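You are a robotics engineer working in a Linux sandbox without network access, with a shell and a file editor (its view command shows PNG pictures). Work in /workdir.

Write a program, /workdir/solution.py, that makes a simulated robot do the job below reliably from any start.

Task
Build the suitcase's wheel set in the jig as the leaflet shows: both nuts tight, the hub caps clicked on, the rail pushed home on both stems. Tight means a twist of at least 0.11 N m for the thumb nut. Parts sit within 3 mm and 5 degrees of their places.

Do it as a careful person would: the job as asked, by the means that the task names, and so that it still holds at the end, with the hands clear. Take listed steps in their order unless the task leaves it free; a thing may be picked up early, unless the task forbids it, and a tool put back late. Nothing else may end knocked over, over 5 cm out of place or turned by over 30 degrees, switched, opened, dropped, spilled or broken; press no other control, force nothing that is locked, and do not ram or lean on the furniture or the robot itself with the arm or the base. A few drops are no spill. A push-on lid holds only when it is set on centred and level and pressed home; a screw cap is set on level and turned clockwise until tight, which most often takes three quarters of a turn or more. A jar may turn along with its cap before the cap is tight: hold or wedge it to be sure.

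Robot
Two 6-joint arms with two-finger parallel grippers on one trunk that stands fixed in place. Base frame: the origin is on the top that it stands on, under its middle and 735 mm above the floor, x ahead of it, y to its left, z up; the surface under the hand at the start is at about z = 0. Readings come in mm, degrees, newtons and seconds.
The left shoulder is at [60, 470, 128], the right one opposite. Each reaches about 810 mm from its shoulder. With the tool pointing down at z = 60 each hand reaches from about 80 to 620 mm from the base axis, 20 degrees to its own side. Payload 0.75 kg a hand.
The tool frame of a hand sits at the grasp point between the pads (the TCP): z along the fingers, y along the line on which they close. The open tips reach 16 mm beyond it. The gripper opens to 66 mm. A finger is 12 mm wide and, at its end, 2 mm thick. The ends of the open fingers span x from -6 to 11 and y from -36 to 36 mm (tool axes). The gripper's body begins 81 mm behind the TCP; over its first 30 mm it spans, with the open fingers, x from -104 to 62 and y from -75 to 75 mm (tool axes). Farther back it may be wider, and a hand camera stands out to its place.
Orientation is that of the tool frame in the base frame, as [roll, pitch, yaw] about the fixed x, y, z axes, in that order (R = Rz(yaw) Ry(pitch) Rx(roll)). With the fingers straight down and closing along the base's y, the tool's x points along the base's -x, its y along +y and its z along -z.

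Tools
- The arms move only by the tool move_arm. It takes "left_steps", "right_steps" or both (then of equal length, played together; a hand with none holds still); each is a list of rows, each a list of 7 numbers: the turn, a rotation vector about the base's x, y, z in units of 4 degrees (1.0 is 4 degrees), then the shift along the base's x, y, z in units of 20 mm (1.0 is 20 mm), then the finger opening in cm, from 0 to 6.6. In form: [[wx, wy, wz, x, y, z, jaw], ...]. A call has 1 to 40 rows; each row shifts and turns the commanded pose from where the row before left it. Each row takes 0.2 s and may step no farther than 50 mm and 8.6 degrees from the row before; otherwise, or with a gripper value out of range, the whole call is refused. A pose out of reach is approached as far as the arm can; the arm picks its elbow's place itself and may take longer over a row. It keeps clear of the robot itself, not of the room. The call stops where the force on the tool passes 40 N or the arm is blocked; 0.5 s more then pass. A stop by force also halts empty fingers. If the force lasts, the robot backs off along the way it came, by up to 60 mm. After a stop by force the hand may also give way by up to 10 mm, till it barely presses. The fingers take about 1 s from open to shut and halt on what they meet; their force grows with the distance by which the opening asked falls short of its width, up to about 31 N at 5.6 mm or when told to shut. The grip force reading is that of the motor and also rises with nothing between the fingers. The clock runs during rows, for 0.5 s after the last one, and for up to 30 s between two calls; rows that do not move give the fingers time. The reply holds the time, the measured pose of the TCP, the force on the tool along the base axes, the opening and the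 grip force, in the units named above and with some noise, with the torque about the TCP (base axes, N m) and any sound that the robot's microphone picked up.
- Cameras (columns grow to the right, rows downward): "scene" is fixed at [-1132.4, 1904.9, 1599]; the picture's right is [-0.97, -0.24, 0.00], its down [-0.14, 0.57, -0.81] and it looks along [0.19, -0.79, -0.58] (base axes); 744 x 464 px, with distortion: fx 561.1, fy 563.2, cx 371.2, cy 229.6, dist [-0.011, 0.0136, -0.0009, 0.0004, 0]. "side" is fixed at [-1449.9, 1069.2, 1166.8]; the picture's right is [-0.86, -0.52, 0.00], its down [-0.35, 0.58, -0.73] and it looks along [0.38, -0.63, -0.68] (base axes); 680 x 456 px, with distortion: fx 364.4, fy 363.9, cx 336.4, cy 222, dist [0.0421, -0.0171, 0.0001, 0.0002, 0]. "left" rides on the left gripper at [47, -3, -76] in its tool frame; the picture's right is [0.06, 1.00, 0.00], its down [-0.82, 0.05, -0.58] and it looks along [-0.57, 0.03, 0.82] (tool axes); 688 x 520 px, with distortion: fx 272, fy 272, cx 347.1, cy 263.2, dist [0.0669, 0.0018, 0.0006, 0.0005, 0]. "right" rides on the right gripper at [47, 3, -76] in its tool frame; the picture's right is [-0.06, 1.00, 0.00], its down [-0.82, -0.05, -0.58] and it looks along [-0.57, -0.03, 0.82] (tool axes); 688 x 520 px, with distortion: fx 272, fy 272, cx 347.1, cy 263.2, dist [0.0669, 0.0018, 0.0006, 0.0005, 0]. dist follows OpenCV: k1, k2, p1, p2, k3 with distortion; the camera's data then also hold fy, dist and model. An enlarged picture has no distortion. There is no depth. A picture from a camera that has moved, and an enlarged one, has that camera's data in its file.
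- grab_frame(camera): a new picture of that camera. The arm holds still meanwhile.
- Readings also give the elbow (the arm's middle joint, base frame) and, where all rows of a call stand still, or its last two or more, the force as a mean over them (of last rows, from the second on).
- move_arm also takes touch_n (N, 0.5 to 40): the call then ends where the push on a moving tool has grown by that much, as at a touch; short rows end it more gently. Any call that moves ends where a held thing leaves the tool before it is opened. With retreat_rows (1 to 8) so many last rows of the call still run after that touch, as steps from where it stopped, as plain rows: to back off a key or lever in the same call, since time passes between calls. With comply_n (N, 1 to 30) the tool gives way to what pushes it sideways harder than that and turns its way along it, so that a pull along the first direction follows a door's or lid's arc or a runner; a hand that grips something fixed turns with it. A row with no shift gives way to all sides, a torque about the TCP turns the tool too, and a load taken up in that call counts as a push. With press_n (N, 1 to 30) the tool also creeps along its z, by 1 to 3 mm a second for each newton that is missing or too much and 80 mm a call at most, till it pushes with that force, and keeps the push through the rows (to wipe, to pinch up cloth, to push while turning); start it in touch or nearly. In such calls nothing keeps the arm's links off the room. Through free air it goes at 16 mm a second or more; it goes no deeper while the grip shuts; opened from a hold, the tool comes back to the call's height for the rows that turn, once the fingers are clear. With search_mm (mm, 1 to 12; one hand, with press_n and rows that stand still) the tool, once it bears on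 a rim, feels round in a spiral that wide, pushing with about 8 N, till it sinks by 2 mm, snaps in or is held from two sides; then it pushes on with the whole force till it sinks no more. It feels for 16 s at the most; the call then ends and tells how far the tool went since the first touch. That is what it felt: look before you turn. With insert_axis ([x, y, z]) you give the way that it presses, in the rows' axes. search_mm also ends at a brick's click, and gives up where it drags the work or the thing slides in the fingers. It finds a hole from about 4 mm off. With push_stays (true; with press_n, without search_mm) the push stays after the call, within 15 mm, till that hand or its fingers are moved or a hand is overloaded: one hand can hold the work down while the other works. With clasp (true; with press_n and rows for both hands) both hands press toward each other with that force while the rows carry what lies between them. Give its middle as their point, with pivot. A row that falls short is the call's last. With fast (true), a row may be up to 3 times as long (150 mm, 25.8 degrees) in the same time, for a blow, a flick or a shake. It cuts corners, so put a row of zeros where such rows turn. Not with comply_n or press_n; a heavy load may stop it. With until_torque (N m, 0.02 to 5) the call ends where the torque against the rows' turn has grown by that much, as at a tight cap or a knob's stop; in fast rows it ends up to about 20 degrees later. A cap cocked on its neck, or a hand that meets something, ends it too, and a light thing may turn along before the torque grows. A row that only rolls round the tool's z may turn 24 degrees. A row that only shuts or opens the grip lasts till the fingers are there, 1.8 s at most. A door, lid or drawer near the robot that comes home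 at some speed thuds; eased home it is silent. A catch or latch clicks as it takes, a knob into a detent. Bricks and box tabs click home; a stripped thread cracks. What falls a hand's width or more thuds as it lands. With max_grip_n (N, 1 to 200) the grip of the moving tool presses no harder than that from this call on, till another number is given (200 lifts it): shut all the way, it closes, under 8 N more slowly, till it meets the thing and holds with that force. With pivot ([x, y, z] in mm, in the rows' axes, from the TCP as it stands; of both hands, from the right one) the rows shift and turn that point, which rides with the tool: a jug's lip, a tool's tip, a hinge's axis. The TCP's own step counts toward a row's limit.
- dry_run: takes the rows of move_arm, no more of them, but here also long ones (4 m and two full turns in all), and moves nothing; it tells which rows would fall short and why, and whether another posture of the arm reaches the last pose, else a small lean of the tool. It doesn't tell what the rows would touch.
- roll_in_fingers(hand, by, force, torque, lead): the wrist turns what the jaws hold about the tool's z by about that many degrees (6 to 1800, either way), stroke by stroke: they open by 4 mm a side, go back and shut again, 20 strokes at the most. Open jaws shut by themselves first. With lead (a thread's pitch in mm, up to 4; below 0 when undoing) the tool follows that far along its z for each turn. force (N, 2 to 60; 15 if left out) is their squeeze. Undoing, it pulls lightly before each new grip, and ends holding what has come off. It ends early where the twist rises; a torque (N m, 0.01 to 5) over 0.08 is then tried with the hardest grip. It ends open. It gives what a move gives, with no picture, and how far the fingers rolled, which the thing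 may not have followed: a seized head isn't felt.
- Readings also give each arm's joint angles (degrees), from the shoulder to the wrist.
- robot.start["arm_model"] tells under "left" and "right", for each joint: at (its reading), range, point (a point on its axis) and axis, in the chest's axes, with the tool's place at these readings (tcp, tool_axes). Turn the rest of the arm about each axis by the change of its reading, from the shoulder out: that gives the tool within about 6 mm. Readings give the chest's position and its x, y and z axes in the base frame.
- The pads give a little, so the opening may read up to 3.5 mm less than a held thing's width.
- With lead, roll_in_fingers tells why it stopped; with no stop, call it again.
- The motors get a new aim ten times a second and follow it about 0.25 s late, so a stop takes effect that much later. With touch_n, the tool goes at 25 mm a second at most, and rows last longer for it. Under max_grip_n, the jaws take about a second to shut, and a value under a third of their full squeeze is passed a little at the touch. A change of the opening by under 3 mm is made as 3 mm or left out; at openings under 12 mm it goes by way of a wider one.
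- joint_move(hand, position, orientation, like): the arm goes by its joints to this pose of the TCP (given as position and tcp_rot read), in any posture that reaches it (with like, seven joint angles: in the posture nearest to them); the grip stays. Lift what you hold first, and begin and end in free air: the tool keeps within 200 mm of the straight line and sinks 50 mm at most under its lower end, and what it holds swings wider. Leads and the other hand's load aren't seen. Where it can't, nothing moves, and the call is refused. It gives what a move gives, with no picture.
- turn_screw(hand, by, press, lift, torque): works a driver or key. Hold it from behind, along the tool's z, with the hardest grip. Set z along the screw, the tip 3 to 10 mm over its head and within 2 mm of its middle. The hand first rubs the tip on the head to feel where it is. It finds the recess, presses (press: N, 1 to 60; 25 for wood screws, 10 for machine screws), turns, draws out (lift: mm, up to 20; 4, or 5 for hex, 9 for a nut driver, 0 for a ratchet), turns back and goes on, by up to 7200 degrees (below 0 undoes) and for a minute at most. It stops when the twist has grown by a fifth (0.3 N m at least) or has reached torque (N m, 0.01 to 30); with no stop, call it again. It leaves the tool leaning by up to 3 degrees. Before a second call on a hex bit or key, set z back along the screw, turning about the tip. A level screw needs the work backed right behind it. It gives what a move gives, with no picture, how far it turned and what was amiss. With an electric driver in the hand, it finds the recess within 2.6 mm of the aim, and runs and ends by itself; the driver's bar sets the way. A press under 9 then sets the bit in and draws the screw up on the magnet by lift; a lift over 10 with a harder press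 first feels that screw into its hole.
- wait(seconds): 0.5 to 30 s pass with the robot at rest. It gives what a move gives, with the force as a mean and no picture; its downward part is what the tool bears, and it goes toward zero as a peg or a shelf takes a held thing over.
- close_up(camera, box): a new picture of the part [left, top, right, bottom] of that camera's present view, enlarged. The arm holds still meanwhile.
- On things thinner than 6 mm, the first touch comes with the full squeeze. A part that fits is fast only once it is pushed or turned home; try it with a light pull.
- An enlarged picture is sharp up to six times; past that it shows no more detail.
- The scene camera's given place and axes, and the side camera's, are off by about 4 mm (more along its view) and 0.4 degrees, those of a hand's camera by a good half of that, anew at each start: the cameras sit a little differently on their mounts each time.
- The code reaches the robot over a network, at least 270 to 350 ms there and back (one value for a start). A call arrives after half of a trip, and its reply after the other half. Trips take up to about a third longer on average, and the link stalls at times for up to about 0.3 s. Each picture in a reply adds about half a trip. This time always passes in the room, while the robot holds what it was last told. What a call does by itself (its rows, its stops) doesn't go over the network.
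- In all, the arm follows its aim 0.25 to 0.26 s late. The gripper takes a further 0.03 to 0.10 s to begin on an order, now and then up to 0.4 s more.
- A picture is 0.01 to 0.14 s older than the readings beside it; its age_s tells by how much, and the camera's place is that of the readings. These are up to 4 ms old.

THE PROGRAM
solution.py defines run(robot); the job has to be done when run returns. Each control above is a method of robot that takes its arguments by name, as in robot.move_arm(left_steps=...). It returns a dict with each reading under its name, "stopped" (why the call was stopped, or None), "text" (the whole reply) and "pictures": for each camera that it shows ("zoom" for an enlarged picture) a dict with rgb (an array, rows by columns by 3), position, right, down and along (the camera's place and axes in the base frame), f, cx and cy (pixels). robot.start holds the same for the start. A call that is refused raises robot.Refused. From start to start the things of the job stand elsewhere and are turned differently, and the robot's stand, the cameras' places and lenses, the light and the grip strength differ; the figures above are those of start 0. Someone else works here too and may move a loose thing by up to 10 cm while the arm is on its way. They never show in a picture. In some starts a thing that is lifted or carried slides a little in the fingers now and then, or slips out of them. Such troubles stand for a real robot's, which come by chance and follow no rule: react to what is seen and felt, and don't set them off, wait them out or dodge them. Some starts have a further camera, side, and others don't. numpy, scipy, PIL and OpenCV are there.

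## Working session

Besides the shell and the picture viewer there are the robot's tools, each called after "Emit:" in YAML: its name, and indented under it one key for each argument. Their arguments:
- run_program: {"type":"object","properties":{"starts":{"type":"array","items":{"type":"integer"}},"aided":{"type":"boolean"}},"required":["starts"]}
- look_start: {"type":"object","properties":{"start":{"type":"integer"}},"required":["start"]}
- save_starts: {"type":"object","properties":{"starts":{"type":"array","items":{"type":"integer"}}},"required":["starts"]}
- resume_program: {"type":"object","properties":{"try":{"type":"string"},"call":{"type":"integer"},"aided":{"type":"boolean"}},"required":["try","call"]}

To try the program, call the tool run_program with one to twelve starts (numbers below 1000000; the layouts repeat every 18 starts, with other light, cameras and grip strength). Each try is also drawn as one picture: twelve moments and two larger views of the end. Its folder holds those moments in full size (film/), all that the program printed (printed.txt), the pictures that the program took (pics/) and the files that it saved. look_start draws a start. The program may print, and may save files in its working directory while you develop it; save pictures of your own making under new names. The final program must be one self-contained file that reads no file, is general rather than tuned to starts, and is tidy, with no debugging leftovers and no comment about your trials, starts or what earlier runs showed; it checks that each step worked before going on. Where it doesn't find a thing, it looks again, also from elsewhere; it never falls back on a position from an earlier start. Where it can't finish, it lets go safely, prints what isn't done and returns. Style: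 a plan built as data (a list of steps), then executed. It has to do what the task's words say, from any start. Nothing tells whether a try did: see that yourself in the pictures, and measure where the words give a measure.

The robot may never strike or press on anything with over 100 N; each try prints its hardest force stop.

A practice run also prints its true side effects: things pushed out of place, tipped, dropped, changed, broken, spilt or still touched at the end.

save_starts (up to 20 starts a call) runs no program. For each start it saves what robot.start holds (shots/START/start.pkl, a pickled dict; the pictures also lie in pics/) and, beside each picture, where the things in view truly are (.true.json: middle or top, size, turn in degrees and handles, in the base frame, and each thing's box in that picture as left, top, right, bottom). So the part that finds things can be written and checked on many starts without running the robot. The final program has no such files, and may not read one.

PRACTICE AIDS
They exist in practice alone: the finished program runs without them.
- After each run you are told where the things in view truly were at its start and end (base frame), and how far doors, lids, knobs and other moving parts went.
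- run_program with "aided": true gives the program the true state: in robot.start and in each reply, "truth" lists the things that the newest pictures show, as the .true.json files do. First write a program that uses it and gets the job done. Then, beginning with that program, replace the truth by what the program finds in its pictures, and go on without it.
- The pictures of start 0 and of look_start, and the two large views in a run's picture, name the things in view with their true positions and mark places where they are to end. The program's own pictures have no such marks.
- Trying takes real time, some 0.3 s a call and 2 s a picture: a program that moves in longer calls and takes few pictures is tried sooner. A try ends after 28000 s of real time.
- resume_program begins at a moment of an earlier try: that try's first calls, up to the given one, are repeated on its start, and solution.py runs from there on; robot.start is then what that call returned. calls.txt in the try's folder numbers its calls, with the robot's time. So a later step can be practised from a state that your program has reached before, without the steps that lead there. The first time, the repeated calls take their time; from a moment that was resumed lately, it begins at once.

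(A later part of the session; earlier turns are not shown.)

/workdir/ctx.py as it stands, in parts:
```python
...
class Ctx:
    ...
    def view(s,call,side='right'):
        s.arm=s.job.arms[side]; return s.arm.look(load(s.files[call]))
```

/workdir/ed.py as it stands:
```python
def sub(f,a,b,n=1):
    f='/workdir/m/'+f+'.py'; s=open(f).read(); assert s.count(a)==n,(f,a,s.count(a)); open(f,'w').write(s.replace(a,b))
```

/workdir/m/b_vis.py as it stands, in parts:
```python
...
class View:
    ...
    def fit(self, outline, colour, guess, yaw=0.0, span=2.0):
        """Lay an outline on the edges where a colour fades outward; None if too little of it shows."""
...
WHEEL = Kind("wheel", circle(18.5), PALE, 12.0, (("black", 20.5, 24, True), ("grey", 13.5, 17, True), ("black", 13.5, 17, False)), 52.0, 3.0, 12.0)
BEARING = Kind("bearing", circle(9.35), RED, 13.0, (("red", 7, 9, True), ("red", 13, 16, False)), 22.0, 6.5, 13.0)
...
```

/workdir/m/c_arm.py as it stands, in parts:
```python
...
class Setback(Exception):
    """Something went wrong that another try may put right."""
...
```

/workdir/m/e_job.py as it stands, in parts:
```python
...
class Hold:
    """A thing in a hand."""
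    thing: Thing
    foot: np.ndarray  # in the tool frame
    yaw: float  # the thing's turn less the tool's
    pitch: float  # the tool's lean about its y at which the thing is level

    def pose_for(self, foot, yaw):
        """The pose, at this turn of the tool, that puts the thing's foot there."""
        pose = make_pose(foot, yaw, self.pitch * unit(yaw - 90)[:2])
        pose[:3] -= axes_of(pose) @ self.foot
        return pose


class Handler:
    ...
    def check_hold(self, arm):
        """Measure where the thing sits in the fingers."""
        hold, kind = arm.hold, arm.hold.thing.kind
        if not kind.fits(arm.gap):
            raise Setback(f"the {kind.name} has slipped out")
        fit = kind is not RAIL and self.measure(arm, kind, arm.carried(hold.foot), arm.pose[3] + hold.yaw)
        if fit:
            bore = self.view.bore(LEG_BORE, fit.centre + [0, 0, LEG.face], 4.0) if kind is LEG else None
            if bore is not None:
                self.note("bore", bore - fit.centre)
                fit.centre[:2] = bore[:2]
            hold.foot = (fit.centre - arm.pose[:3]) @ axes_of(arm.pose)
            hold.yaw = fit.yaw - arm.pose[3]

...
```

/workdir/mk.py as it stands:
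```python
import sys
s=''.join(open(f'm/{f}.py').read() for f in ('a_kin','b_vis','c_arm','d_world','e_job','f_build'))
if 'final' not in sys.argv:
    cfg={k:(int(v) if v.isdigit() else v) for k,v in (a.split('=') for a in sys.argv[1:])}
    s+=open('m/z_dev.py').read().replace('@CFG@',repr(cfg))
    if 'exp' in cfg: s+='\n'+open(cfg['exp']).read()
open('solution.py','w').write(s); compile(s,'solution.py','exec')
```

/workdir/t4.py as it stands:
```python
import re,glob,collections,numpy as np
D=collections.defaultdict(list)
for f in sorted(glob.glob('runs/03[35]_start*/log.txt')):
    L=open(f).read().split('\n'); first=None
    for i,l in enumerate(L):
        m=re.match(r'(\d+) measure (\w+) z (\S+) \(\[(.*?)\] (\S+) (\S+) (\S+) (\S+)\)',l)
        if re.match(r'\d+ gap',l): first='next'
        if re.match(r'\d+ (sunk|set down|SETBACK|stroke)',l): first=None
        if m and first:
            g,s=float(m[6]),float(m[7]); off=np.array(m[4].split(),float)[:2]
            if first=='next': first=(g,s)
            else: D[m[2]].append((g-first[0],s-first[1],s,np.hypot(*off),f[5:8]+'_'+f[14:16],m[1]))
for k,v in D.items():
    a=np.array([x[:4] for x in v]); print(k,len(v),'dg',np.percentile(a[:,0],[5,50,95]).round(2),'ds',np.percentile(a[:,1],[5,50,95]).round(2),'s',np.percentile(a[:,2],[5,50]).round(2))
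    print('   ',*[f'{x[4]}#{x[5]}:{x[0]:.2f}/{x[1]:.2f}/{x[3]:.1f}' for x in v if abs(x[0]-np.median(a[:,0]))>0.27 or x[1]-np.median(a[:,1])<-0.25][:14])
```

```bash
cd /workdir && python t4.py | cut -c1-330; grep -h "slid\|slip" runs/03[35]_start*/log.txt runs/03[35]_start*/printed.txt | head
```

```text
axle 53 dg [-0.27 -0.1   0.02] ds [-0.16 -0.06  0.06] s [0.4  0.44]
   
bearing 70 dg [-0.32 -0.02  0.02] ds [-0.2   0.    0.03] s [0.8 1. ]
    035_33#210:-0.35/0.00/1.0 035_33#286:-0.32/-0.48/0.9 035_33#298:-0.32/-0.48/0.3 035_33#312:-0.38/-0.40/0.1 035_33#327:-0.38/-0.35/0.3
wheel 56 dg [-0.24 -0.06  0.03] ds [0.   0.   0.02] s [0.93 1.  ]
    033_26#550:-0.47/-0.27/0.1
leg 59 dg [-0.51 -0.22  0.26] ds [-0.25 -0.02  0.21] s [0.44 0.56]
    033_19#387:0.07/-0.02/0.5 033_19#570:0.10/0.00/0.1 033_20#446:0.10/-0.07/0.5 033_23#361:-0.50/-0.08/2.5 033_23#503:-0.51/0.00/2.5 033_23#547:-0.49/-0.02/3.2 033_23#557:-0.55/-0.02/2.9 033_23#565:-0.53/-0.08/3.2 033_23#573:-0.66/-0.04/2.3 033_23#638:0.11/-0.15/2.6 033_24#497:0.10/-0.05/0.9 033_26#449:0.17/-0.27/2.1 033_26#458
washer 24 dg [-0.35  0.    0.08] ds [-0.25 -0.11  0.04] s [0.46 0.57]
    033_27#679:-0.47/0.27/0.5 035_30#655:-0.36/-0.09/0.8
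nut 27 dg [-0.33 -0.03  0.06] ds [-0.3  -0.13 -0.01] s [0.56 0.75]
    033_23#929:-0.34/-0.07/2.5 033_23#941:-0.32/-0.23/2.8 033_23#950:-0.49/-0.13/2.6
cap 19 dg [-0.35  0.02  0.21] ds [-0.1  -0.02  0.17] s [0.52 0.54]
    033_26#976:-0.36/0.17/0.9 035_24#1000:-0.35/0.15/0.7
  File "solution.py", line 1364, in slide_on
  File "solution.py", line 1364, in slide_on
  File "solution.py", line 1364, in slide_on
```

```bash
cd /workdir && cat > p2.py <<'EOF'
from ed import sub
sub('e_job', '''    pitch: float  # the tool's lean about its y at which the thing is level
''', '''    pitch: float  # the tool's lean about its y at which the thing is level
    share: float = 0.0  # how well its outline has fitted
''')
sub('e_job', '''        if fit:
            bore = self.view.bore''', '''        if kind in (WHEEL, BEARING) and (fit.share if fit else 0) < hold.share - 0.25:
            raise Setback(f"the {kind.name} has tilted in the fingers")
        if fit:
            hold.share = max(hold.share, fit.share)
            bore = self.view.bore''')
EOF
python p2.py && python mk.py && python off.py runs/035_start43 2>&1 | tail -3 | cut -c1-900; python off.py runs/035_start30 2>&1 | tail -2 | cut -c1-900
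```

```text
aligned [ 0.99 -0.85] 194
jig [ 336.34 -173.66   18.  ] -0.1993750540890613 [('axle', 193.0, -495.0), ('axle', 242.0, -443.0), ('nut', 135.0, -274.0), ('nut', 275.0, -356.0), ('cap', 102.0, -170.0), ('bearing', 330.0, -333.0), ('rail', 214.0, -133.0), ('wheel', 116.0, -38.0), ('washer', 493.0, -369.0), ('cap', 509.0, -443.0), ('washer', 493.0, -308.0), ('bearing', 467.0, -243.0), ('wheel', 249.0, 15.0), ('bearing', 255.0, 79.0), ('leg', 400.0, 6.0), ('wheel', 178.0, 103.0), ('wheel', 272.0, 156.0), ('leg', 434.0, 170.0), ('bearing', 560.0, 125.0), ('castor', 376.0, -242.0), ('castor', 377.0, -93.0)]
MB 255 cpu 36.773921279
jig [ 329.86 -177.87   18.  ] -0.6247379708384155 [('cap', 186.0, -402.0), ('nut', 122.0, -327.0), ('washer', 315.0, -474.0), ('washer', 309.0, -413.0), ('rail', 195.0, -218.0), ('bearing', 324.0, -339.0), ('cap', 431.0, -440.0), ('axle', 412.0, -345.0), ('nut', 94.0, -69.0), ('bearing', 221.0, -75.0), ('bearing', 463.0, -302.0), ('axle', 470.0, -235.0), ('wheel', 97.0, 6.0), ('wheel', 219.0, 66.0), ('bearing', 361.0, 44.0), ('leg', 468.0, -2.0), ('wheel', 291.0, 149.0), ('leg', 459.0, 159.0), ('wheel', 585.0, 120.0), ('castor', 370.0, -247.0), ('castor', 371.0, -97.0)]
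MB 261 cpu 39.219939716
```

```bash
cd /workdir && ls runs/035_start30 | head -30 | tr '\n' ' '; grep -n "^[0-9]* jig" runs/035_start30/log.txt | cut -c1-900; grep -n "sight axle" runs/035_start30/log.txt runs/035_start37/log.txt runs/035_start43/log.txt | head; cat lo.sh
```

```text
calls.txt film film.png log.txt moves.txt pics printed.txt solution.py state1.pkl.gz state10.pkl.gz state11.pkl.gz state12.pkl.gz state13.pkl.gz state14.pkl.gz state15.pkl.gz state16.pkl.gz state17.pkl.gz state18.pkl.gz state19.pkl.gz state2.pkl.gz state20.pkl.gz state3.pkl.gz state4.pkl.gz state5.pkl.gz state6.pkl.gz state7.pkl.gz state8.pkl.gz state9.pkl.gz 5:86 jig [ 329.86 -177.87 18. ] -0.62 ((cap 186.00 -402.00) (axle 121.00 -328.00) (nut 122.00 -327.00) (washer 315.00 -474.00) (washer 309.00 -413.00) (rail 195.00 -218.00) (bearing 324.00 -339.00) (cap 431.00 -440.00) (axle 412.00 -345.00) (nut 94.00 -69.00) (bearing 221.00 -75.00) (bearing 463.00 -302.00) (wheel 97.00 6.00) (wheel 219.00 66.00) (bearing 361.00 44.00) (leg 468.00 -2.00) (wheel 291.00 149.00) (leg 459.00 159.00) (wheel 585.00 120.00) (castor 370.00 -247.00) (castor 371.00 -97.00))
runs/035_start30/log.txt:9:97 sight axle [ 469.7 -234.92 0. ] 360.64 0.60 0.96
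runs/035_start30/log.txt:11:99 sight axle [ 470.23 -235.22 0. ] 0.61 0.39 0.90
runs/035_start30/log.txt:28:125 sight axle [ 411.74 -345.33 0. ] 0.04 0.42 0.88
runs/035_start37/log.txt:9:95 sight axle [ 224.65 -324.91 0. ] 124.46 0.62 0.92
runs/035_start37/log.txt:12:98 sight axle [ 224.92 -325.02 0. ] 0.29 0.46 0.90
runs/035_start37/log.txt:37:152 sight axle [ 417.47 -324.69 0. ] 0.38 0.56 0.88
runs/035_start43/log.txt:9:92 sight axle [ 241.67 -443.41 0. ] 0.31 0.38 0.88
runs/035_start43/log.txt:31:139 sight axle [ 193.22 -495.32 0. ] 228.40 0.38 0.98
runs/035_start43/log.txt:43:159 sight axle [ 192.57 -495.48 0. ] 0.68 0.63 0.83
#!/bin/bash
# lo.sh run from to : compact log
sed -n "/^== $2 /,/^== $3 /p" runs/$1*/log.txt | grep -v -E "dry_run|grasp [a-z]+ right 0.0|gap |^[0-9]+ view|^[0-9]+ (sight .* [01]\.[0-9]+ -?[01]\.[0-9]+ [01]\.[0-9]+$|measure [a-z]+ z -?0\.)|sunk .* excess -|at grasp \[ ?-?[01]\.[0-9 ]+ -?[01]\.[0-9 ]+ -?[01]\." | awk '{ if ($1=="truth") {t=$0} else { if (t!="" && ($2=="inspect"||$2=="pride")) print t; if ($2!="measure") t=""; print } }' | sed 's/-0\.00 //; s/ 0\. \]/]/g' | cut -c1-${4:-150}
```

Emit:
run_program:
  starts: [44,45,46,47,48,49,50,51,52,53,54,55]
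  aided: true

```text
start 44: the program ran to its end; ended at 1865 s after 1002 calls; force stops 0; side effects: none; picture: runs/044_start44/film.png
truly, at the start (base frame, mm): wheel axle middle [313.0, -315.0, 31.0], turned 115.0 degrees; wheel bearing middle [511.0, 119.0, 7.0], turned 144.0 degrees; suitcase wheel middle [342.0, 6.0, 6.0], turned 21.0 degrees; wheel bearing middle [465.0, -124.0, 7.0], turned 56.0 degrees; suitcase wheel middle [220.0, -8.0, 6.0], turned -138.0 degrees; castor leg middle [455.0, 50.0, 7.0], turned -64.0 degrees; wheel washer middle [369.0, -416.0, 20.0], turned -70.0 degrees; wheel axle middle [458.0, -250.0, 31.0], turned 174.0 degrees; wheel bearing middle [459.0, -180.0, 7.0], turned 81.0 degrees; suitcase wheel middle [196.0, -99.0, 6.0], turned 112.0 degrees; suitcase wheel middle [263.0, 96.0, 6.0], turned 132.0 degrees; castor leg middle [473.0, 182.0, 7.0], turned -97.0 degrees; wheel washer middle [390.0, -474.0, 20.0], turned -70.0 degrees; castor rail middle [155.0, -259.0, 22.0], turned 99.0 degrees; thumb nut middle [102.0, -34.0, 5.0], turned 94.0 degrees; hub cap middle [490.0, -449.0, 6.0], turned 161.0 degrees
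truly, at the end (base frame, mm): wheel bearing middle [376.0, -94.0, 53.0], turned 37.0 degrees; suitcase wheel middle [376.0, -244.0, 52.0], turned -40.0 degrees; suitcase wheel middle [376.0, -94.0, 26.0], turned 144.0 degrees; castor leg middle [343.0, -250.0, 40.0], turned -91.0 degrees; wheel axle middle [375.0, -94.0, 43.0], turned 147.0 degrees; suitcase wheel middle [375.0, -244.0, 26.0], turned 33.0 degrees; suitcase wheel middle [376.0, -94.0, 52.0], turned 60.0 degrees; castor leg middle [343.0, -100.0, 40.0], turned -91.0 degrees; wheel washer middle [375.0, -94.0, 61.0], turned -179.0 degrees; castor rail middle [313.0, -180.0, 40.0], turned 90.0 degrees; thumb nut middle [375.0, -94.0, 68.0], turned 163.0 degrees; hub cap middle [375.0, -244.0, 71.0], turned 161.0 degrees; hub cap middle [375.0, -94.0, 71.0], turned 142.0 degrees; washer rest middle [379.0, -445.0, 13.0], turned -70.0 degrees; fan stand middle [330.0, 495.0, 91.0], turned -90.0 degrees; domed guard middle [290.0, 300.0, 24.0], turned -94.0 degrees
DONE

start 45: the program ran to its end; ended at 2035 s after 1080 calls; force stops 0; side effects: none; picture: runs/044_start45/film.png
truly, at the start (base frame, mm): wheel axle middle [483.0, -127.0, 31.0], turned 74.0 degrees; wheel bearing middle [511.0, -281.0, 7.0], turned -80.0 degrees; suitcase wheel middle [350.0, 0.0, 6.0], turned -104.0 degrees; wheel bearing middle [431.0, 22.0, 7.0], turned 177.0 degrees; suitcase wheel middle [249.0, 104.0, 6.0], turned 85.0 degrees; castor leg middle [417.0, 94.0, 7.0], turned 68.0 degrees; wheel washer middle [310.0, -458.0, 20.0], turned -104.0 degrees; wheel axle middle [436.0, -462.0, 31.0], turned 93.0 degrees; wheel bearing middle [279.0, -60.0, 7.0], turned -110.0 degrees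; suitcase wheel middle [53.0, -188.0, 6.0], turned -160.0 degrees; wheel bearing middle [466.0, -62.0, 7.0], turned 19.0 degrees; suitcase wheel middle [185.0, -39.0, 6.0], turned 76.0 degrees; castor leg middle [547.0, 88.0, 7.0], turned -60.0 degrees; wheel washer middle [295.0, -518.0, 20.0], turned -104.0 degrees; castor rail middle [145.0, -314.0, 22.0], turned 147.0 degrees; thumb nut middle [377.0, -521.0, 5.0], turned 78.0 degrees
truly, at the end (base frame, mm): wheel axle middle [375.0, -294.0, 43.0], turned 29.0 degrees; suitcase wheel middle [376.0, -294.0, 52.0], turned -161.0 degrees; suitcase wheel middle [376.0, -144.0, 52.0], turned 13.0 degrees; castor leg middle [343.0, -300.0, 40.0], turned -91.0 degrees; wheel washer middle [375.0, -144.0, 61.0], turned -162.0 degrees; wheel axle middle [375.0, -144.0, 43.0], turned 27.0 degrees; suitcase wheel middle [376.0, -294.0, 26.0], turned 102.0 degrees; suitcase wheel middle [376.0, -144.0, 26.0], turned -8.0 degrees; castor leg middle [343.0, -150.0, 40.0], turned -91.0 degrees; castor rail middle [313.0, -230.0, 40.0], turned 90.0 degrees; hub cap middle [375.0, -294.0, 71.0], turned 99.0 degrees; thumb nut middle [375.0, -144.0, 68.0], turned 161.0 degrees; hub cap middle [375.0, -144.0, 71.0], turned -97.0 degrees; washer rest middle [301.0, -488.0, 13.0], turned -103.0 degrees; fan stand middle [330.0, 445.0, 91.0], turned -90.0 degrees; domed guard middle [290.0, 250.0, 24.0], turned -94.0 degrees
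DONE

start 46: the program ran to its end; ended at 2235 s after 1223 calls; force stops 3, the hardest at 44 N; side effects: none; picture: runs/044_start46/film.png
truly, at the start (base frame, mm): wheel axle middle [222.0, -358.0, 31.0], turned -36.0 degrees; suitcase wheel middle [51.0, -179.0, 6.0], turned 111.0 degrees; suitcase wheel middle [567.0, 81.0, 6.0], turned -108.0 degrees; castor leg middle [458.0, -199.0, 7.0], turned -19.0 degrees; wheel washer middle [304.0, -419.0, 20.0], turned -74.0 degrees; wheel axle middle [476.0, -455.0, 31.0], turned 164.0 degrees; suitcase wheel middle [116.0, 46.0, 6.0], turned 100.0 degrees; suitcase wheel middle [306.0, 143.0, 6.0], turned 179.0 degrees; castor leg middle [425.0, 3.0, 7.0], turned -129.0 degrees; wheel washer middle [321.0, -479.0, 20.0], turned -74.0 degrees; castor rail middle [225.0, -142.0, 22.0], turned -90.0 degrees; hub cap middle [541.0, -488.0, 6.0], turned -94.0 degrees; thumb nut middle [415.0, -379.0, 5.0], turned -81.0 degrees; hub cap middle [187.0, -488.0, 6.0], turned 167.0 degrees; fan stand middle [330.0, 495.0, 91.0], turned -90.0 degrees; rotor nut middle [417.0, 380.0, 9.0], turned -90.0 degrees
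truly, at the end (base frame, mm): wheel axle middle [375.0, -244.0, 43.0], turned -33.0 degrees; suitcase wheel middle [376.0, -245.0, 26.0], turned 13.0 degrees; suitcase wheel middle [375.0, -94.0, 52.0], turned 136.0 degrees; castor leg middle [343.0, -250.0, 40.0], turned -91.0 degrees; wheel axle middle [375.0, -94.0, 43.0], turned 147.0 degrees; suitcase wheel middle [375.0, -94.0, 26.0], turned 13.0 degrees; suitcase wheel middle [376.0, -244.0, 53.0], turned 76.0 degrees; castor leg middle [343.0, -100.0, 40.0], turned -91.0 degrees; wheel washer middle [376.0, -94.0, 61.0], turned 149.0 degrees; castor rail middle [312.0, -180.0, 40.0], turned -90.0 degrees; thumb nut middle [375.0, -94.0, 68.0], turned 102.0 degrees; hub cap middle [375.0, -94.0, 71.0], turned -93.0 degrees; hub cap middle [375.0, -244.0, 71.0], turned 161.0 degrees; washer rest middle [312.0, -449.0, 13.0], turned -74.0 degrees; fan stand middle [330.0, 495.0, 91.0], turned -90.0 degrees; domed guard middle [290.0, 300.0, 24.0], turned -94.0 degrees
DONE

start 47: the program ran to its end; ended at 2041 s after 1125 calls; force stops 0; side effects: none; picture: runs/044_start47/film.png
truly, at the start (base frame, mm): wheel axle middle [506.0, -192.0, 31.0], turned -71.0 degrees; wheel bearing middle [240.0, 160.0, 7.0], turned 147.0 degrees; suitcase wheel middle [176.0, -95.0, 6.0], turned -82.0 degrees; wheel bearing middle [225.0, 31.0, 7.0], turned 10.0 degrees; suitcase wheel middle [110.0, 14.0, 6.0], turned 117.0 degrees; castor leg middle [434.0, -8.0, 7.0], turned -81.0 degrees; wheel washer middle [379.0, -436.0, 20.0], turned -94.0 degrees; wheel axle middle [488.0, -432.0, 31.0], turned 156.0 degrees; wheel bearing middle [468.0, -281.0, 7.0], turned 64.0 degrees;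 suitcase wheel middle [493.0, 76.0, 6.0], turned 177.0 degrees; wheel bearing middle [291.0, -497.0, 7.0], turned -138.0 degrees; suitcase wheel middle [474.0, 173.0, 6.0], turned -129.0 degrees; castor leg middle [347.0, 75.0, 7.0], turned -50.0 degrees; wheel washer middle [375.0, -498.0, 20.0], turned -94.0 degrees; castor rail middle [79.0, -209.0, 22.0], turned -115.0 degrees; thumb nut middle [196.0, -413.0, 5.0], turned 131.0 degrees
truly, at the end (base frame, mm): wheel axle middle [375.0, -94.0, 43.0], turned -90.0 degrees; wheel bearing middle [376.0, -94.0, 53.0], turned 46.0 degrees; suitcase wheel middle [376.0, -244.0, 26.0], turned -158.0 degrees; wheel bearing middle [376.0, -244.0, 53.0], turned -71.0 degrees; suitcase wheel middle [376.0, -94.0, 26.0], turned 28.0 degrees; castor leg middle [343.0, -250.0, 40.0], turned -91.0 degrees; wheel washer middle [376.0, -94.0, 61.0], turned -19.0 degrees; wheel axle middle [375.0, -244.0, 43.0], turned 150.0 degrees; wheel bearing middle [375.0, -94.0, 27.0], turned 40.0 degrees; suitcase wheel middle [376.0, -244.0, 52.0], turned 67.0 degrees; wheel bearing middle [376.0, -244.0, 27.0], turned 125.0 degrees; suitcase wheel middle [375.0, -94.0, 52.0], turned 129.0 degrees; castor leg middle [343.0, -100.0, 40.0], turned -91.0 degrees; wheel washer middle [376.0, -244.0, 61.0], turned 178.0 degrees; castor rail middle [313.0, -180.0, 40.0], turned -90.0 degrees; thumb nut middle [375.0, -244.0, 68.0], turned -110.0 degrees
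DONE

start 48: the program ran to its end; ended at 1906 s after 1038 calls; force stops 0; side effects: none; picture: runs/044_start48/film.png
truly, at the start (base frame, mm): wheel axle middle [476.0, -231.0, 31.0], turned -69.0 degrees; wheel bearing middle [225.0, -73.0, 7.0], turned -149.0 degrees; suitcase wheel middle [222.0, 69.0, 6.0], turned -177.0 degrees; wheel bearing middle [469.0, -298.0, 7.0], turned -109.0 degrees; suitcase wheel middle [294.0, 152.0, 6.0], turned 99.0 degrees; castor leg middle [439.0, -6.0, 7.0], turned -89.0 degrees; wheel washer middle [316.0, -410.0, 20.0], turned -84.0 degrees; wheel axle middle [419.0, -342.0, 31.0], turned -11.0 degrees; wheel bearing middle [364.0, 47.0, 7.0], turned -12.0 degrees; suitcase wheel middle [588.0, 124.0, 6.0], turned 87.0 degrees; wheel bearing middle [331.0, -337.0, 7.0], turned -24.0 degrees; suitcase wheel middle [100.0, 8.0, 6.0], turned -99.0 degrees; castor leg middle [433.0, 147.0, 7.0], turned -73.0 degrees; wheel washer middle [323.0, -472.0, 20.0], turned -84.0 degrees; castor rail middle [201.0, -210.0, 22.0], turned 79.0 degrees; thumb nut middle [98.0, -68.0, 5.0], turned -19.0 degrees
truly, at the end (base frame, mm): wheel axle middle [375.0, -94.0, 43.0], turned -93.0 degrees; wheel bearing middle [375.0, -94.0, 27.0], turned 160.0 degrees; suitcase wheel middle [375.0, -94.0, 26.0], turned 99.0 degrees; suitcase wheel middle [376.0, -244.0, 52.0], turned 13.0 degrees; castor leg middle [343.0, -250.0, 40.0], turned -91.0 degrees; wheel washer middle [375.0, -94.0, 61.0], turned 180.0 degrees; wheel axle middle [375.0, -244.0, 43.0], turned -32.0 degrees; wheel bearing middle [375.0, -94.0, 53.0], turned -112.0 degrees; suitcase wheel middle [376.0, -94.0, 52.0], turned -14.0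 degrees; suitcase wheel middle [376.0, -244.0, 26.0], turned -155.0 degrees; castor leg middle [343.0, -100.0, 40.0], turned -91.0 degrees; castor rail middle [313.0, -180.0, 40.0], turned 90.0 degrees; thumb nut middle [375.0, -94.0, 68.0], turned 37.0 degrees; hub cap middle [375.0, -94.0, 71.0], turned -41.0 degrees; hub cap middle [375.0, -244.0, 71.0], turned 97.0 degrees; washer rest middle [320.0, -441.0, 13.0], turned -84.0 degrees
DONE

start 49: the program ran to its end; ended at 1946 s after 1046 calls; force stops 0; side effects: none; picture: runs/044_start49/film.png
truly, at the start (base frame, mm): wheel axle middle [321.0, -410.0, 31.0], turned -94.0 degrees; wheel bearing middle [487.0, -179.0, 7.0], turned -33.0 degrees; suitcase wheel middle [225.0, 101.0, 6.0], turned 15.0 degrees; wheel bearing middle [128.0, -38.0, 7.0], turned 142.0 degrees; suitcase wheel middle [205.0, -9.0, 6.0], turned 106.0 degrees; castor leg middle [386.0, 6.0, 7.0], turned -90.0 degrees; wheel washer middle [382.0, -386.0, 20.0], turned -91.0 degrees; wheel axle middle [112.0, -176.0, 31.0], turned -12.0 degrees; wheel bearing middle [501.0, -378.0, 7.0], turned 32.0 degrees; suitcase wheel middle [480.0, 80.0, 6.0], turned 47.0 degrees; wheel bearing middle [291.0, -17.0, 7.0], turned 56.0 degrees; suitcase wheel middle [476.0, -97.0, 6.0], turned 152.0 degrees; castor leg middle [584.0, 103.0, 7.0], turned 38.0 degrees; wheel washer middle [381.0, -448.0, 20.0], turned -91.0 degrees; castor rail middle [222.0, -167.0, 22.0], turned -86.0 degrees; hub cap middle [453.0, -519.0, 6.0], turned -155.0 degrees
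truly, at the end (base frame, mm): wheel axle middle [375.0, -244.0, 43.0], turned -93.0 degrees; suitcase wheel middle [375.0, -244.0, 52.0], turned -59.0 degrees; suitcase wheel middle [376.0, -243.0, 26.0], turned 28.0 degrees; castor leg middle [343.0, -250.0, 40.0], turned -91.0 degrees; wheel washer middle [375.0, -94.0, 61.0], turned -12.0 degrees; wheel axle middle [375.0, -94.0, 43.0], turned -92.0 degrees; suitcase wheel middle [376.0, -94.0, 52.0], turned -49.0 degrees; suitcase wheel middle [376.0, -94.0, 26.0], turned 102.0 degrees; castor leg middle [343.0, -100.0, 40.0], turned -91.0 degrees; wheel washer middle [375.0, -244.0, 61.0], turned -175.0 degrees; castor rail middle [313.0, -180.0, 40.0], turned -90.0 degrees; thumb nut middle [375.0, -94.0, 68.0], turned 82.0 degrees; hub cap middle [375.0, -244.0, 71.0], turned 113.0 degrees; hub cap middle [375.0, -94.0, 71.0], turned -98.0 degrees; washer rest middle [380.0, -417.0, 13.0], turned -92.0 degrees; fan stand middle [330.0, 495.0, 91.0], turned -90.0 degrees
DONE

start 50: the program ran to its end; ended at 1941 s after 1052 calls; force stops 0; side effects: none; picture: runs/044_start50/film.png
truly, at the start (base frame, mm): wheel axle middle [324.0, -318.0, 31.0], turned 93.0 degrees; wheel bearing middle [475.0, -248.0, 7.0], turned 32.0 degrees; suitcase wheel middle [272.0, -2.0, 6.0], turned 4.0 degrees; wheel bearing middle [510.0, 162.0, 7.0], turned -128.0 degrees; suitcase wheel middle [191.0, 157.0, 6.0], turned 150.0 degrees; castor leg middle [458.0, 8.0, 7.0], turned -97.0 degrees; wheel washer middle [408.0, -385.0, 20.0], turned -72.0 degrees; wheel axle middle [314.0, -405.0, 31.0], turned 178.0 degrees; wheel bearing middle [493.0, 81.0, 7.0], turned 107.0 degrees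; suitcase wheel middle [122.0, -94.0, 6.0], turned 101.0 degrees; wheel bearing middle [453.0, -174.0, 7.0], turned 71.0 degrees; suitcase wheel middle [403.0, 97.0, 6.0], turned -174.0 degrees; castor leg middle [330.0, 86.0, 7.0], turned 0.0 degrees; wheel washer middle [427.0, -444.0, 20.0], turned -72.0 degrees; castor rail middle [225.0, -188.0, 22.0], turned -88.0 degrees; thumb nut middle [191.0, -453.0, 5.0], turned -72.0 degrees
truly, at the end (base frame, mm): wheel axle middle [375.0, -94.0, 43.0], turned 27.0 degrees; wheel bearing middle [375.0, -244.0, 27.0], turned 10.0 degrees; suitcase wheel middle [376.0, -94.0, 26.0], turned -69.0 degrees; wheel bearing middle [376.0, -94.0, 53.0], turned 114.0 degrees; suitcase wheel middle [375.0, -244.0, 52.0], turned 65.0 degrees; castor leg middle [343.0, -100.0, 40.0], turned -91.0 degrees; wheel washer middle [376.0, -244.0, 61.0], turned 173.0 degrees; wheel axle middle [375.0, -244.0, 43.0], turned 148.0 degrees; wheel bearing middle [375.0, -244.0, 53.0], turned -10.0 degrees; suitcase wheel middle [376.0, -244.0, 26.0], turned 16.0 degrees; wheel bearing middle [376.0, -94.0, 27.0], turned 26.0 degrees; suitcase wheel middle [376.0, -94.0, 52.0], turned 100.0 degrees; castor leg middle [343.0, -250.0, 40.0], turned -91.0 degrees; wheel washer middle [376.0, -94.0, 61.0], turned 175.0 degrees; castor rail middle [313.0, -180.0, 40.0], turned -90.0 degrees; thumb nut middle [375.0, -244.0, 68.0], turned 51.0 degrees
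DONE

start 51: the program ran to its end; ended at 2149 s after 1127 calls; force stops 0; side effects: none; picture: runs/044_start51/film.png
truly, at the start (base frame, mm): wheel axle middle [333.0, -404.0, 31.0], turned 25.0 degrees; wheel bearing middle [458.0, -180.0, 7.0], turned -74.0 degrees; suitcase wheel middle [286.0, 8.0, 6.0], turned 162.0 degrees; wheel bearing middle [468.0, 6.0, 7.0], turned -23.0 degrees; suitcase wheel middle [210.0, 143.0, 6.0], turned 23.0 degrees; castor leg middle [371.0, 47.0, 7.0], turned 163.0 degrees; wheel washer middle [401.0, -389.0, 20.0], turned -87.0 degrees; wheel axle middle [304.0, -459.0, 31.0], turned 169.0 degrees; wheel bearing middle [231.0, -468.0, 7.0], turned -13.0 degrees; suitcase wheel middle [107.0, 3.0, 6.0], turned 165.0 degrees; wheel bearing middle [522.0, -452.0, 7.0], turned 102.0 degrees; suitcase wheel middle [334.0, 149.0, 6.0], turned -68.0 degrees; castor leg middle [538.0, 179.0, 7.0], turned -108.0 degrees; wheel washer middle [404.0, -450.0, 20.0], turned -87.0 degrees; castor rail middle [98.0, -148.0, 22.0], turned 116.0 degrees; thumb nut middle [469.0, -319.0, 5.0], turned 135.0 degrees
truly, at the end (base frame, mm): wheel axle middle [375.0, -94.0, 43.0], turned 30.0 degrees; wheel bearing middle [376.0, -244.0, 53.0], turned -110.0 degrees; suitcase wheel middle [376.0, -95.0, 26.0], turned 90.0 degrees; wheel bearing middle [376.0, -94.0, 53.0], turned -123.0 degrees; suitcase wheel middle [376.0, -244.0, 52.0], turned -61.0 degrees; castor leg middle [343.0, -250.0, 40.0], turned -91.0 degrees; wheel washer middle [376.0, -94.0, 61.0], turned 177.0 degrees; wheel axle middle [375.0, -244.0, 43.0], turned 149.0 degrees; wheel bearing middle [375.0, -244.0, 27.0], turned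 29.0 degrees; suitcase wheel middle [376.0, -244.0, 26.0], turned 115.0 degrees; wheel bearing middle [376.0, -94.0, 27.0], turned 95.0 degrees; suitcase wheel middle [375.0, -94.0, 52.0], turned -151.0 degrees; castor leg middle [343.0, -100.0, 40.0], turned -91.0 degrees; wheel washer middle [375.0, -244.0, 61.0], turned 171.0 degrees; castor rail middle [313.0, -180.0, 40.0], turned 90.0 degrees; thumb nut middle [375.0, -94.0, 68.0], turned -94.0 degrees
DONE

start 52: the program ran to its end; ended at 1893 s after 1020 calls; force stops 0; side effects: none; picture: runs/044_start52/film.png
truly, at the start (base frame, mm): wheel axle middle [155.0, -145.0, 31.0], turned -93.0 degrees; wheel bearing middle [485.0, -221.0, 7.0], turned 92.0 degrees; suitcase wheel middle [473.0, 171.0, 6.0], turned 137.0 degrees; wheel bearing middle [372.0, -336.0, 7.0], turned 96.0 degrees; suitcase wheel middle [336.0, 2.0, 6.0], turned -167.0 degrees; castor leg middle [462.0, -111.0, 7.0], turned 101.0 degrees; wheel washer middle [390.0, -397.0, 20.0], turned -111.0 degrees; wheel axle middle [483.0, -336.0, 31.0], turned 155.0 degrees; wheel bearing middle [394.0, 149.0, 7.0], turned -160.0 degrees; suitcase wheel middle [82.0, -108.0, 6.0], turned 64.0 degrees; wheel bearing middle [462.0, -47.0, 7.0], turned -9.0 degrees; suitcase wheel middle [116.0, -16.0, 6.0], turned -13.0 degrees; castor leg middle [462.0, 38.0, 7.0], turned 119.0 degrees; wheel washer middle [368.0, -455.0, 20.0], turned -111.0 degrees; castor rail middle [210.0, -175.0, 22.0], turned -88.0 degrees; thumb nut middle [503.0, -410.0, 5.0], turned 59.0 degrees
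truly, at the end (base frame, mm): wheel axle middle [375.0, -244.0, 43.0], turned -152.0 degrees; wheel bearing middle [375.0, -94.0, 27.0], turned 53.0 degrees; suitcase wheel middle [376.0, -94.0, 52.0], turned 37.0 degrees; wheel bearing middle [375.0, -244.0, 27.0], turned 80.0 degrees; suitcase wheel middle [375.0, -244.0, 52.0], turned 128.0 degrees; castor leg middle [343.0, -250.0, 40.0], turned -91.0 degrees; wheel washer middle [376.0, -94.0, 61.0], turned 168.0 degrees; wheel axle middle [375.0, -94.0, 43.0], turned 148.0 degrees; wheel bearing middle [376.0, -94.0, 53.0], turned 91.0 degrees; suitcase wheel middle [376.0, -244.0, 26.0], turned -25.0 degrees; suitcase wheel middle [375.0, -94.0, 26.0], turned -105.0 degrees; castor leg middle [343.0, -100.0, 40.0], turned -91.0 degrees; wheel washer middle [376.0, -244.0, 61.0], turned 173.0 degrees; castor rail middle [313.0, -180.0, 40.0], turned -90.0 degrees; thumb nut middle [375.0, -94.0, 68.0], turned -158.0 degrees; hub cap middle [375.0, -94.0, 71.0], turned -138.0 degrees
DONE

start 53: the program ran to its end; ended at 2142 s after 1108 calls; force stops 2, the hardest at 50 N; side effects: none; picture: runs/044_start53/film.png
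truly, at the start (base frame, mm): wheel axle middle [335.0, -410.0, 31.0], turned 10.0 degrees; wheel bearing middle [337.0, -342.0, 7.0], turned 72.0 degrees; suitcase wheel middle [119.0, 151.0, 6.0], turned -64.0 degrees; wheel bearing middle [487.0, -340.0, 7.0], turned -11.0 degrees; suitcase wheel middle [131.0, 71.0, 6.0], turned -172.0 degrees; castor leg middle [393.0, 52.0, 7.0], turned -68.0 degrees; wheel washer middle [414.0, -388.0, 20.0], turned -94.0 degrees; wheel axle middle [431.0, -252.0, 31.0], turned 43.0 degrees; wheel bearing middle [520.0, 87.0, 7.0], turned 78.0 degrees; suitcase wheel middle [133.0, -21.0, 6.0], turned 106.0 degrees; wheel bearing middle [229.0, -303.0, 7.0], turned 22.0 degrees; suitcase wheel middle [599.0, 139.0, 6.0], turned -28.0 degrees; castor leg middle [277.0, 58.0, 7.0], turned -142.0 degrees; wheel washer middle [410.0, -450.0, 20.0], turned -94.0 degrees; castor rail middle [93.0, -211.0, 22.0], turned -147.0 degrees; thumb nut middle [249.0, -355.0, 5.0], turned 161.0 degrees
truly, at the end (base frame, mm): wheel axle middle [375.0, -244.0, 43.0], turned 27.0 degrees; wheel bearing middle [375.0, -94.0, 27.0], turned 36.0 degrees; suitcase wheel middle [375.0, -244.0, 52.0], turned -143.0 degrees; wheel bearing middle [376.0, -244.0, 53.0], turned -31.0 degrees; suitcase wheel middle [376.0, -94.0, 26.0], turned 95.0 degrees; castor leg middle [343.0, -100.0, 40.0], turned -91.0 degrees; wheel washer middle [375.0, -94.0, 61.0], turned -175.0 degrees; wheel axle middle [375.0, -94.0, 43.0], turned -153.0 degrees; wheel bearing middle [375.0, -94.0, 53.0], turned -36.0 degrees; suitcase wheel middle [375.0, -244.0, 26.0], turned 17.0 degrees; wheel bearing middle [375.0, -244.0, 27.0], turned -31.0 degrees;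 suitcase wheel middle [376.0, -94.0, 52.0], turned -132.0 degrees; castor leg middle [343.0, -250.0, 40.0], turned -91.0 degrees; wheel washer middle [376.0, -244.0, 61.0], turned 165.0 degrees; castor rail middle [313.0, -180.0, 40.0], turned -90.0 degrees; thumb nut middle [375.0, -94.0, 68.0], turned -85.0 degrees
DONE

start 54: the program ran to its end; ended at 2263 s after 1163 calls; force stops 0; side effects: none; picture: runs/044_start54/film.png
truly, at the start (base frame, mm): wheel axle middle [218.0, -242.0, 31.0], turned -92.0 degrees; wheel bearing middle [515.0, 189.0, 7.0], turned -99.0 degrees; suitcase wheel middle [609.0, 58.0, 6.0], turned 13.0 degrees; wheel bearing middle [273.0, 148.0, 7.0], turned -6.0 degrees; suitcase wheel middle [147.0, -38.0, 6.0], turned -86.0 degrees; castor leg middle [363.0, 32.0, 7.0], turned -95.0 degrees; wheel washer middle [428.0, -366.0, 20.0], turned -103.0 degrees; wheel axle middle [541.0, -476.0, 31.0], turned 143.0 degrees; wheel bearing middle [455.0, -194.0, 7.0], turned 115.0 degrees; suitcase wheel middle [227.0, 38.0, 6.0], turned 140.0 degrees; wheel bearing middle [459.0, 11.0, 7.0], turned -26.0 degrees; suitcase wheel middle [467.0, -89.0, 6.0], turned -61.0 degrees; castor leg middle [127.0, 65.0, 7.0], turned 6.0 degrees; wheel washer middle [414.0, -426.0, 20.0], turned -103.0 degrees; castor rail middle [110.0, -256.0, 22.0], turned 77.0 degrees; thumb nut middle [302.0, -342.0, 5.0], turned 116.0 degrees
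truly, at the end (base frame, mm): wheel axle middle [375.0, -244.0, 43.0], turned -155.0 degrees; wheel bearing middle [396.0, -137.0, 30.0], turned -64.0 degrees; suitcase wheel middle [396.0, -136.0, 30.0], turned 75.0 degrees; wheel bearing middle [375.0, -244.0, 53.0], turned -89.0 degrees; suitcase wheel middle [376.0, -244.0, 26.0], turned -175.0 degrees; castor leg middle [347.0, -100.0, 39.0], turned -91.0 degrees; wheel washer middle [355.0, -135.0, 20.0], turned -156.0 degrees; wheel axle middle [431.0, -93.0, 18.0], turned 7.0 degrees; suitcase wheel middle [374.0, -94.0, 24.0], turned 72.0 degrees; wheel bearing middle [373.0, -94.0, 24.0], turned -72.0 degrees; suitcase wheel middle [375.0, -244.0, 52.0], turned -89.0 degrees; castor leg middle [343.0, -250.0, 40.0], turned -91.0 degrees; wheel washer middle [375.0, -244.0, 61.0], turned 164.0 degrees; castor rail middle [110.0, -256.0, 22.0], turned 77.0 degrees; thumb nut middle [375.0, -244.0, 68.0], turned -142.0 degrees; hub cap middle [467.0, -493.0, 6.0], turned 48.0 degrees
FAILED 16 thumb nut 2 Impasse(Setback('the nut is not on its thread'))

start 55: the program ran to its end; ended at 1886 s after 1039 calls; force stops 0; side effects: none; picture: runs/044_start55/film.png
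truly, at the start (base frame, mm): wheel axle middle [221.0, -328.0, 31.0], turned -161.0 degrees; wheel bearing middle [371.0, 163.0, 7.0], turned 47.0 degrees; suitcase wheel middle [126.0, -14.0, 6.0], turned -64.0 degrees; wheel bearing middle [558.0, 96.0, 7.0], turned 67.0 degrees; suitcase wheel middle [249.0, 36.0, 6.0], turned -1.0 degrees; castor leg middle [471.0, 173.0, 7.0], turned -148.0 degrees; wheel washer middle [352.0, -370.0, 20.0], turned -88.0 degrees; wheel axle middle [413.0, -328.0, 31.0], turned -58.0 degrees; wheel bearing middle [478.0, -231.0, 7.0], turned 75.0 degrees; suitcase wheel middle [129.0, -104.0, 6.0], turned 32.0 degrees; wheel bearing middle [450.0, -14.0, 7.0], turned -155.0 degrees; suitcase wheel middle [323.0, 49.0, 6.0], turned -96.0 degrees; castor leg middle [427.0, 49.0, 7.0], turned -107.0 degrees; wheel washer middle [354.0, -432.0, 20.0], turned -88.0 degrees; castor rail middle [86.0, -185.0, 22.0], turned -173.0 degrees; hub cap middle [429.0, -392.0, 6.0], turned -135.0 degrees
truly, at the end (base frame, mm): wheel axle middle [375.0, -244.0, 43.0], turned 147.0 degrees; wheel bearing middle [376.0, -244.0, 53.0], turned -61.0 degrees; suitcase wheel middle [376.0, -94.0, 26.0], turned -152.0 degrees; wheel bearing middle [376.0, -94.0, 53.0], turned -48.0 degrees; suitcase wheel middle [375.0, -244.0, 52.0], turned -68.0 degrees; castor leg middle [343.0, -100.0, 40.0], turned -91.0 degrees; wheel washer middle [375.0, -94.0, 61.0], turned -178.0 degrees; wheel axle middle [375.0, -94.0, 43.0], turned -93.0 degrees; suitcase wheel middle [376.0, -244.0, 26.0], turned -54.0 degrees; suitcase wheel middle [376.0, -94.0, 52.0], turned -160.0 degrees; castor leg middle [343.0, -250.0, 40.0], turned -91.0 degrees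; castor rail middle [313.0, -180.0, 40.0], turned -90.0 degrees; hub cap middle [375.0, -94.0, 71.0], turned -144.0 degrees; thumb nut middle [375.0, -94.0, 68.0], turned -85.0 degrees; hub cap middle [375.0, -244.0, 71.0], turned -89.0 degrees; washer rest middle [351.0, -401.0, 13.0], turned -88.0 degrees
DONE
```

```bash
cd /workdir; for s in 44 45 46 47 48 49 50 51 52 53 54 55; do echo "-- $s"; grep -E "SETBACK|TILTED|refused|^== |stopped|heard: (thud|crack)" runs/044_start$s/log.txt | grep -v "until\|torque" | awk '/^==/{h=$0; next} {if(h){print substr(h,1,28); h=""}; print substr($0,1,150)}' | head -14; done
```

```text
-- 44
-- 45
== 7 leg 1 (call 385, t 689,
415 SETBACK the leg is not in the fingers
-- 46
== 5 lower bearing 2 (call 2
271 SETBACK the bearing is not in the fingers
== 10 upper wheel 1 (call 53
546 SETBACK the wheel has tilted in the fingers
  #569 move_arm: stopped in row 6 (right hand): the held thing left the tool; the commanded pose is now the measured one
569 SETBACK the right arm stopped short: stopped in row 6 (right hand): the held thing left the tool; the commanded pose is now the measured one
== 11 upper bearing 2 (call 
  #697 move_arm: stopped in row 6 (right hand): the force on the tool passed its limit at 40 N (the readings are from after the stop); the commanded p
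697 SETBACK the right arm stopped short: stopped in row 6 (right hand): the force on the tool passed its limit at 40 N (the readings are from after th
  #720 move_arm: stopped in row 6 (right hand): the force on the tool passed its limit at 42 N (the readings are from after the stop); the commanded p
720 SETBACK the right arm stopped short: stopped in row 6 (right hand): the force on the tool passed its limit at 42 N (the readings are from after th
  #746 move_arm: stopped in row 6 (right hand): the force on the tool passed its limit at 44 N (the readings are from after the stop); the commanded p
746 SETBACK the right arm stopped short: stopped in row 6 (right hand): the force on the tool passed its limit at 44 N (the readings are from after th
== 16 thumb nut 2 (call 951,
-- 47
== 5 lower bearing 2 (call 2
249 SETBACK the bearing is not in the fingers
== 6 lower wheel 2 (call 310
326 SETBACK the wheel has tilted in the fingers
-- 48
== 8 leg 2 (call 373, t 620,
406 SETBACK the leg is not in the fingers
-- 49
== 3 lower bearing 1 (call 1
163 SETBACK the bearing is not in the fingers
== 8 leg 2 (call 383, t 653,
  #398 move_arm: stopped in row 6 (left hand): the held thing left the tool; the commanded pose is now the measured one
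398 SETBACK the left arm stopped short: stopped in row 6 (left hand): the held thing left the tool; the commanded pose is now the measured one
== 16 thumb nut 2 (call 823,
  #896 move_arm: stopped in row 3 (right hand): the held thing left the tool; the commanded pose is now the measured one
896 SETBACK the right arm stopped short: stopped in row 3 (right hand): the held thing left the tool; the commanded pose is now the measured one
-- 50
-- 51
== 3 lower bearing 1 (call 1
220 SETBACK the right arm stopped short: out of reach
== 9 upper bearing 1 (call 4
435 SETBACK the wheel is not in the fingers
== 15 thumb nut 1 (call 738,
  #817 move_arm: stopped in row 3 (right hand): the held thing left the tool; the commanded pose is now the measured one
817 SETBACK the right arm stopped short: stopped in row 3 (right hand): the held thing left the tool; the commanded pose is now the measured one
== 18 hub cap 2 (call 970, t
1023 SETBACK the cap does not go in
-- 52
== 15 thumb nut 1 (call 696,
  #711 move_arm: stopped in row 8 (right hand): the held thing left the tool; the commanded pose is now the measured one
711 SETBACK the right arm stopped short: stopped in row 8 (right hand): the held thing left the tool; the commanded pose is now the measured one
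-- 53
== 2 axle 2 in its pocket (c
  #177 move_arm: stopped in row 31 (right hand): the force on the tool passed its limit at 48 N (the readings are from after the stop); the commanded 
177 SETBACK the right arm stopped short: stopped in row 31 (right hand): the force on the tool passed its limit at 48 N (the readings are from after t
  #180 move_arm: stopped in row 28 (right hand): the force on the tool passed its limit at 50 N (the readings are from after the stop); the commanded 
180 SETBACK the right arm stopped short: stopped in row 28 (right hand): the force on the tool passed its limit at 50 N (the readings are from after t
== 16 thumb nut 2 (call 884,
  #959 move_arm: stopped in row 3 (right hand): the held thing left the tool; the commanded pose is now the measured one
959 SETBACK the right arm stopped short: stopped in row 3 (right hand): the held thing left the tool; the commanded pose is now the measured one
-- 54
== 3 lower bearing 1 (call 1
167 SETBACK the bearing is not in the fingers
== 6 lower wheel 2 (call 336
  TILTED 361 axle[378,-88,46]z[12.0,80.0]t19
377 SETBACK the wheel has tilted in the fingers
  TILTED 422 axle[378,-88,46]z[12.0,80.0]t20
  TILTED 437 axle[428,-92,18]z[-11.0,47.0]t120
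== 10 upper wheel 1 (call 59
  TILTED 602 axle[427,-92,18]z[-11.0,47.0]t120
== 16 thumb nut 2 (call 867,
  TILTED 975 bearing[396,-135,31]z[21.0,42.0]t17 wheel[396,-135,31]z[16.0,46.0]t17 axle[431,-93,18]z[-11.0,47.0]t120
980 SETBACK the nut is not on its thread
  TILTED 990 bearing[396,-135,31]z[21.0,42.0]t17 wheel[396,-135,31]z[15.0,46.0]t17 axle[431,-93,18]z[-11.0,47.0]t120
  TILTED 994 bearing[396,-137,30]z[20.0,40.0]t15 wheel[396,-136,30]z[15.0,45.0]t15 axle[431,-93,18]z[-11.0,47.0]t120
-- 55
```

```bash
cd /workdir && ./lo.sh 044_start54 6 8 190 | head -70
```

```text
== 6 lower wheel 2 (call 336, t 570, cpu 42)
349 measure wheel z 93.14 ([-0.57 -0.04] 0.00 -0.07 1.00 64.93)
356 engaged [-0.53 -1.03 -0.64]
357 dipped [-0.38 -3.41 -1.81]
  TILTED 361 axle[378,-88,46]z[12.0,80.0]t19
361 measure wheel z 94.12 ([-0.09 -0.25] -0.07 1.00 57.63)
364 engaged [-0.2 0.6 3.75]
365 dipped [0.48 0.96 3.31]
369 measure wheel z 93.00 ([-0.09 -0.14] 0.00 0.08 1.00 57.27)
372 engaged [0.69 0.69 2.87]
373 dipped [1.61 1.31 2.49]
377 measure wheel z 94.25 ([ 0.12 -0.25] 0.00 0.26 0.48 59.85)
377 SETBACK the wheel has tilted in the fingers
378 set down [252.15 15.93 16.91 68.44 -0.12 0.05]
402 measure wheel z 91.97 ([-0.14 -0.12] 0.00 0.13 1.00 56.27)
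405 engaged [-0.36 0.29 2.63]
406 dipped [-0.17 -0.14 2.44]
410 measure wheel z 95.85 ([ 0.12 -0.16] 0.29 1.00 57.87)
417 engaged [0.12 0.02 2.39]
418 dipped [0.42 0.45 2.29]
  TILTED 422 axle[378,-88,46]z[12.0,80.0]t20
422 measure wheel z 94.32 ([0.01 0.06] 0.00 0.32 1.00 59.29)
425 engaged [0.83 1.3 1.81]
426 dipped [-0.02 1.11 -6.41]
427 sunk 62.00 excess 0.33 off [ 0.28 0.73 -0.07 0.07 0.08] [2. 2. 2.]
428 sunk 48.00 excess 0.50 off [-0.05 0.69 -0.14 0.04 0.06] [2. 1. 4.]
430 sunk 19.50 excess 3.32 off [-0.32 1. 0.13 0.34 0.01] [0. 0. 6.]
  TILTED 437 axle[428,-92,18]z[-11.0,47.0]t120
437 measure bearing z 20.00 ([-3.64 0.32] -0.17 1.00 47.59)
439 measure bearing z 20.00 ([-3.23 0.48] -0.20 1.00 44.24)
    truth wheel[372,-94,24]z[18.0,30.0]t0 bearing[372,-94,25]z[18.0,31.0]t0
439 inspect bearing [-3.19 0.36 -1.23] -0.00
== 7 leg 1 (call 440, t 724, cpu 43)
450 bore [ 0.3 -0.4 13. ]
454 measure leg z 94.16 ([-0.02 -0.23] -0.28 0.05 0.69 16.58)
454 bore [-0.3 0.1 13. ]
460 engaged [ 1.18 -0.3 0.86]
461 dipped [ 0.4 -0.69 -4.83]
462 sunk 62.00 excess 0.30 off [-0.05 -1.12 0.11 -0.29 -0.08] [-1. 0. 3.]
463 sunk 48.00 excess 0.73 off [-0.43 -1.06 0.04 -0.21 -0.19] [0. 1. 4.]
464 sunk 32.50 excess 1.17 off [-0.19 0.08 0.07 -0.15 -0.19] [-2. 0. 9.]
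471 measure leg z 33.00 ([0.33 0.14] 0.44 0.14 0.88 14.65)
473 measure leg z 33.00 ([0.37 0.3] 0.59 0.06 0.62 13.46)
    truth wheel[376,-245,26]z[20.0,32.0]t0 bearing[375,-245,27]z[20.0,33.0]t0
473 inspect leg [ 0.4 0.23 -0.22] 0.59
== 8 leg 2 (call 474, t 778, cpu 43)
```

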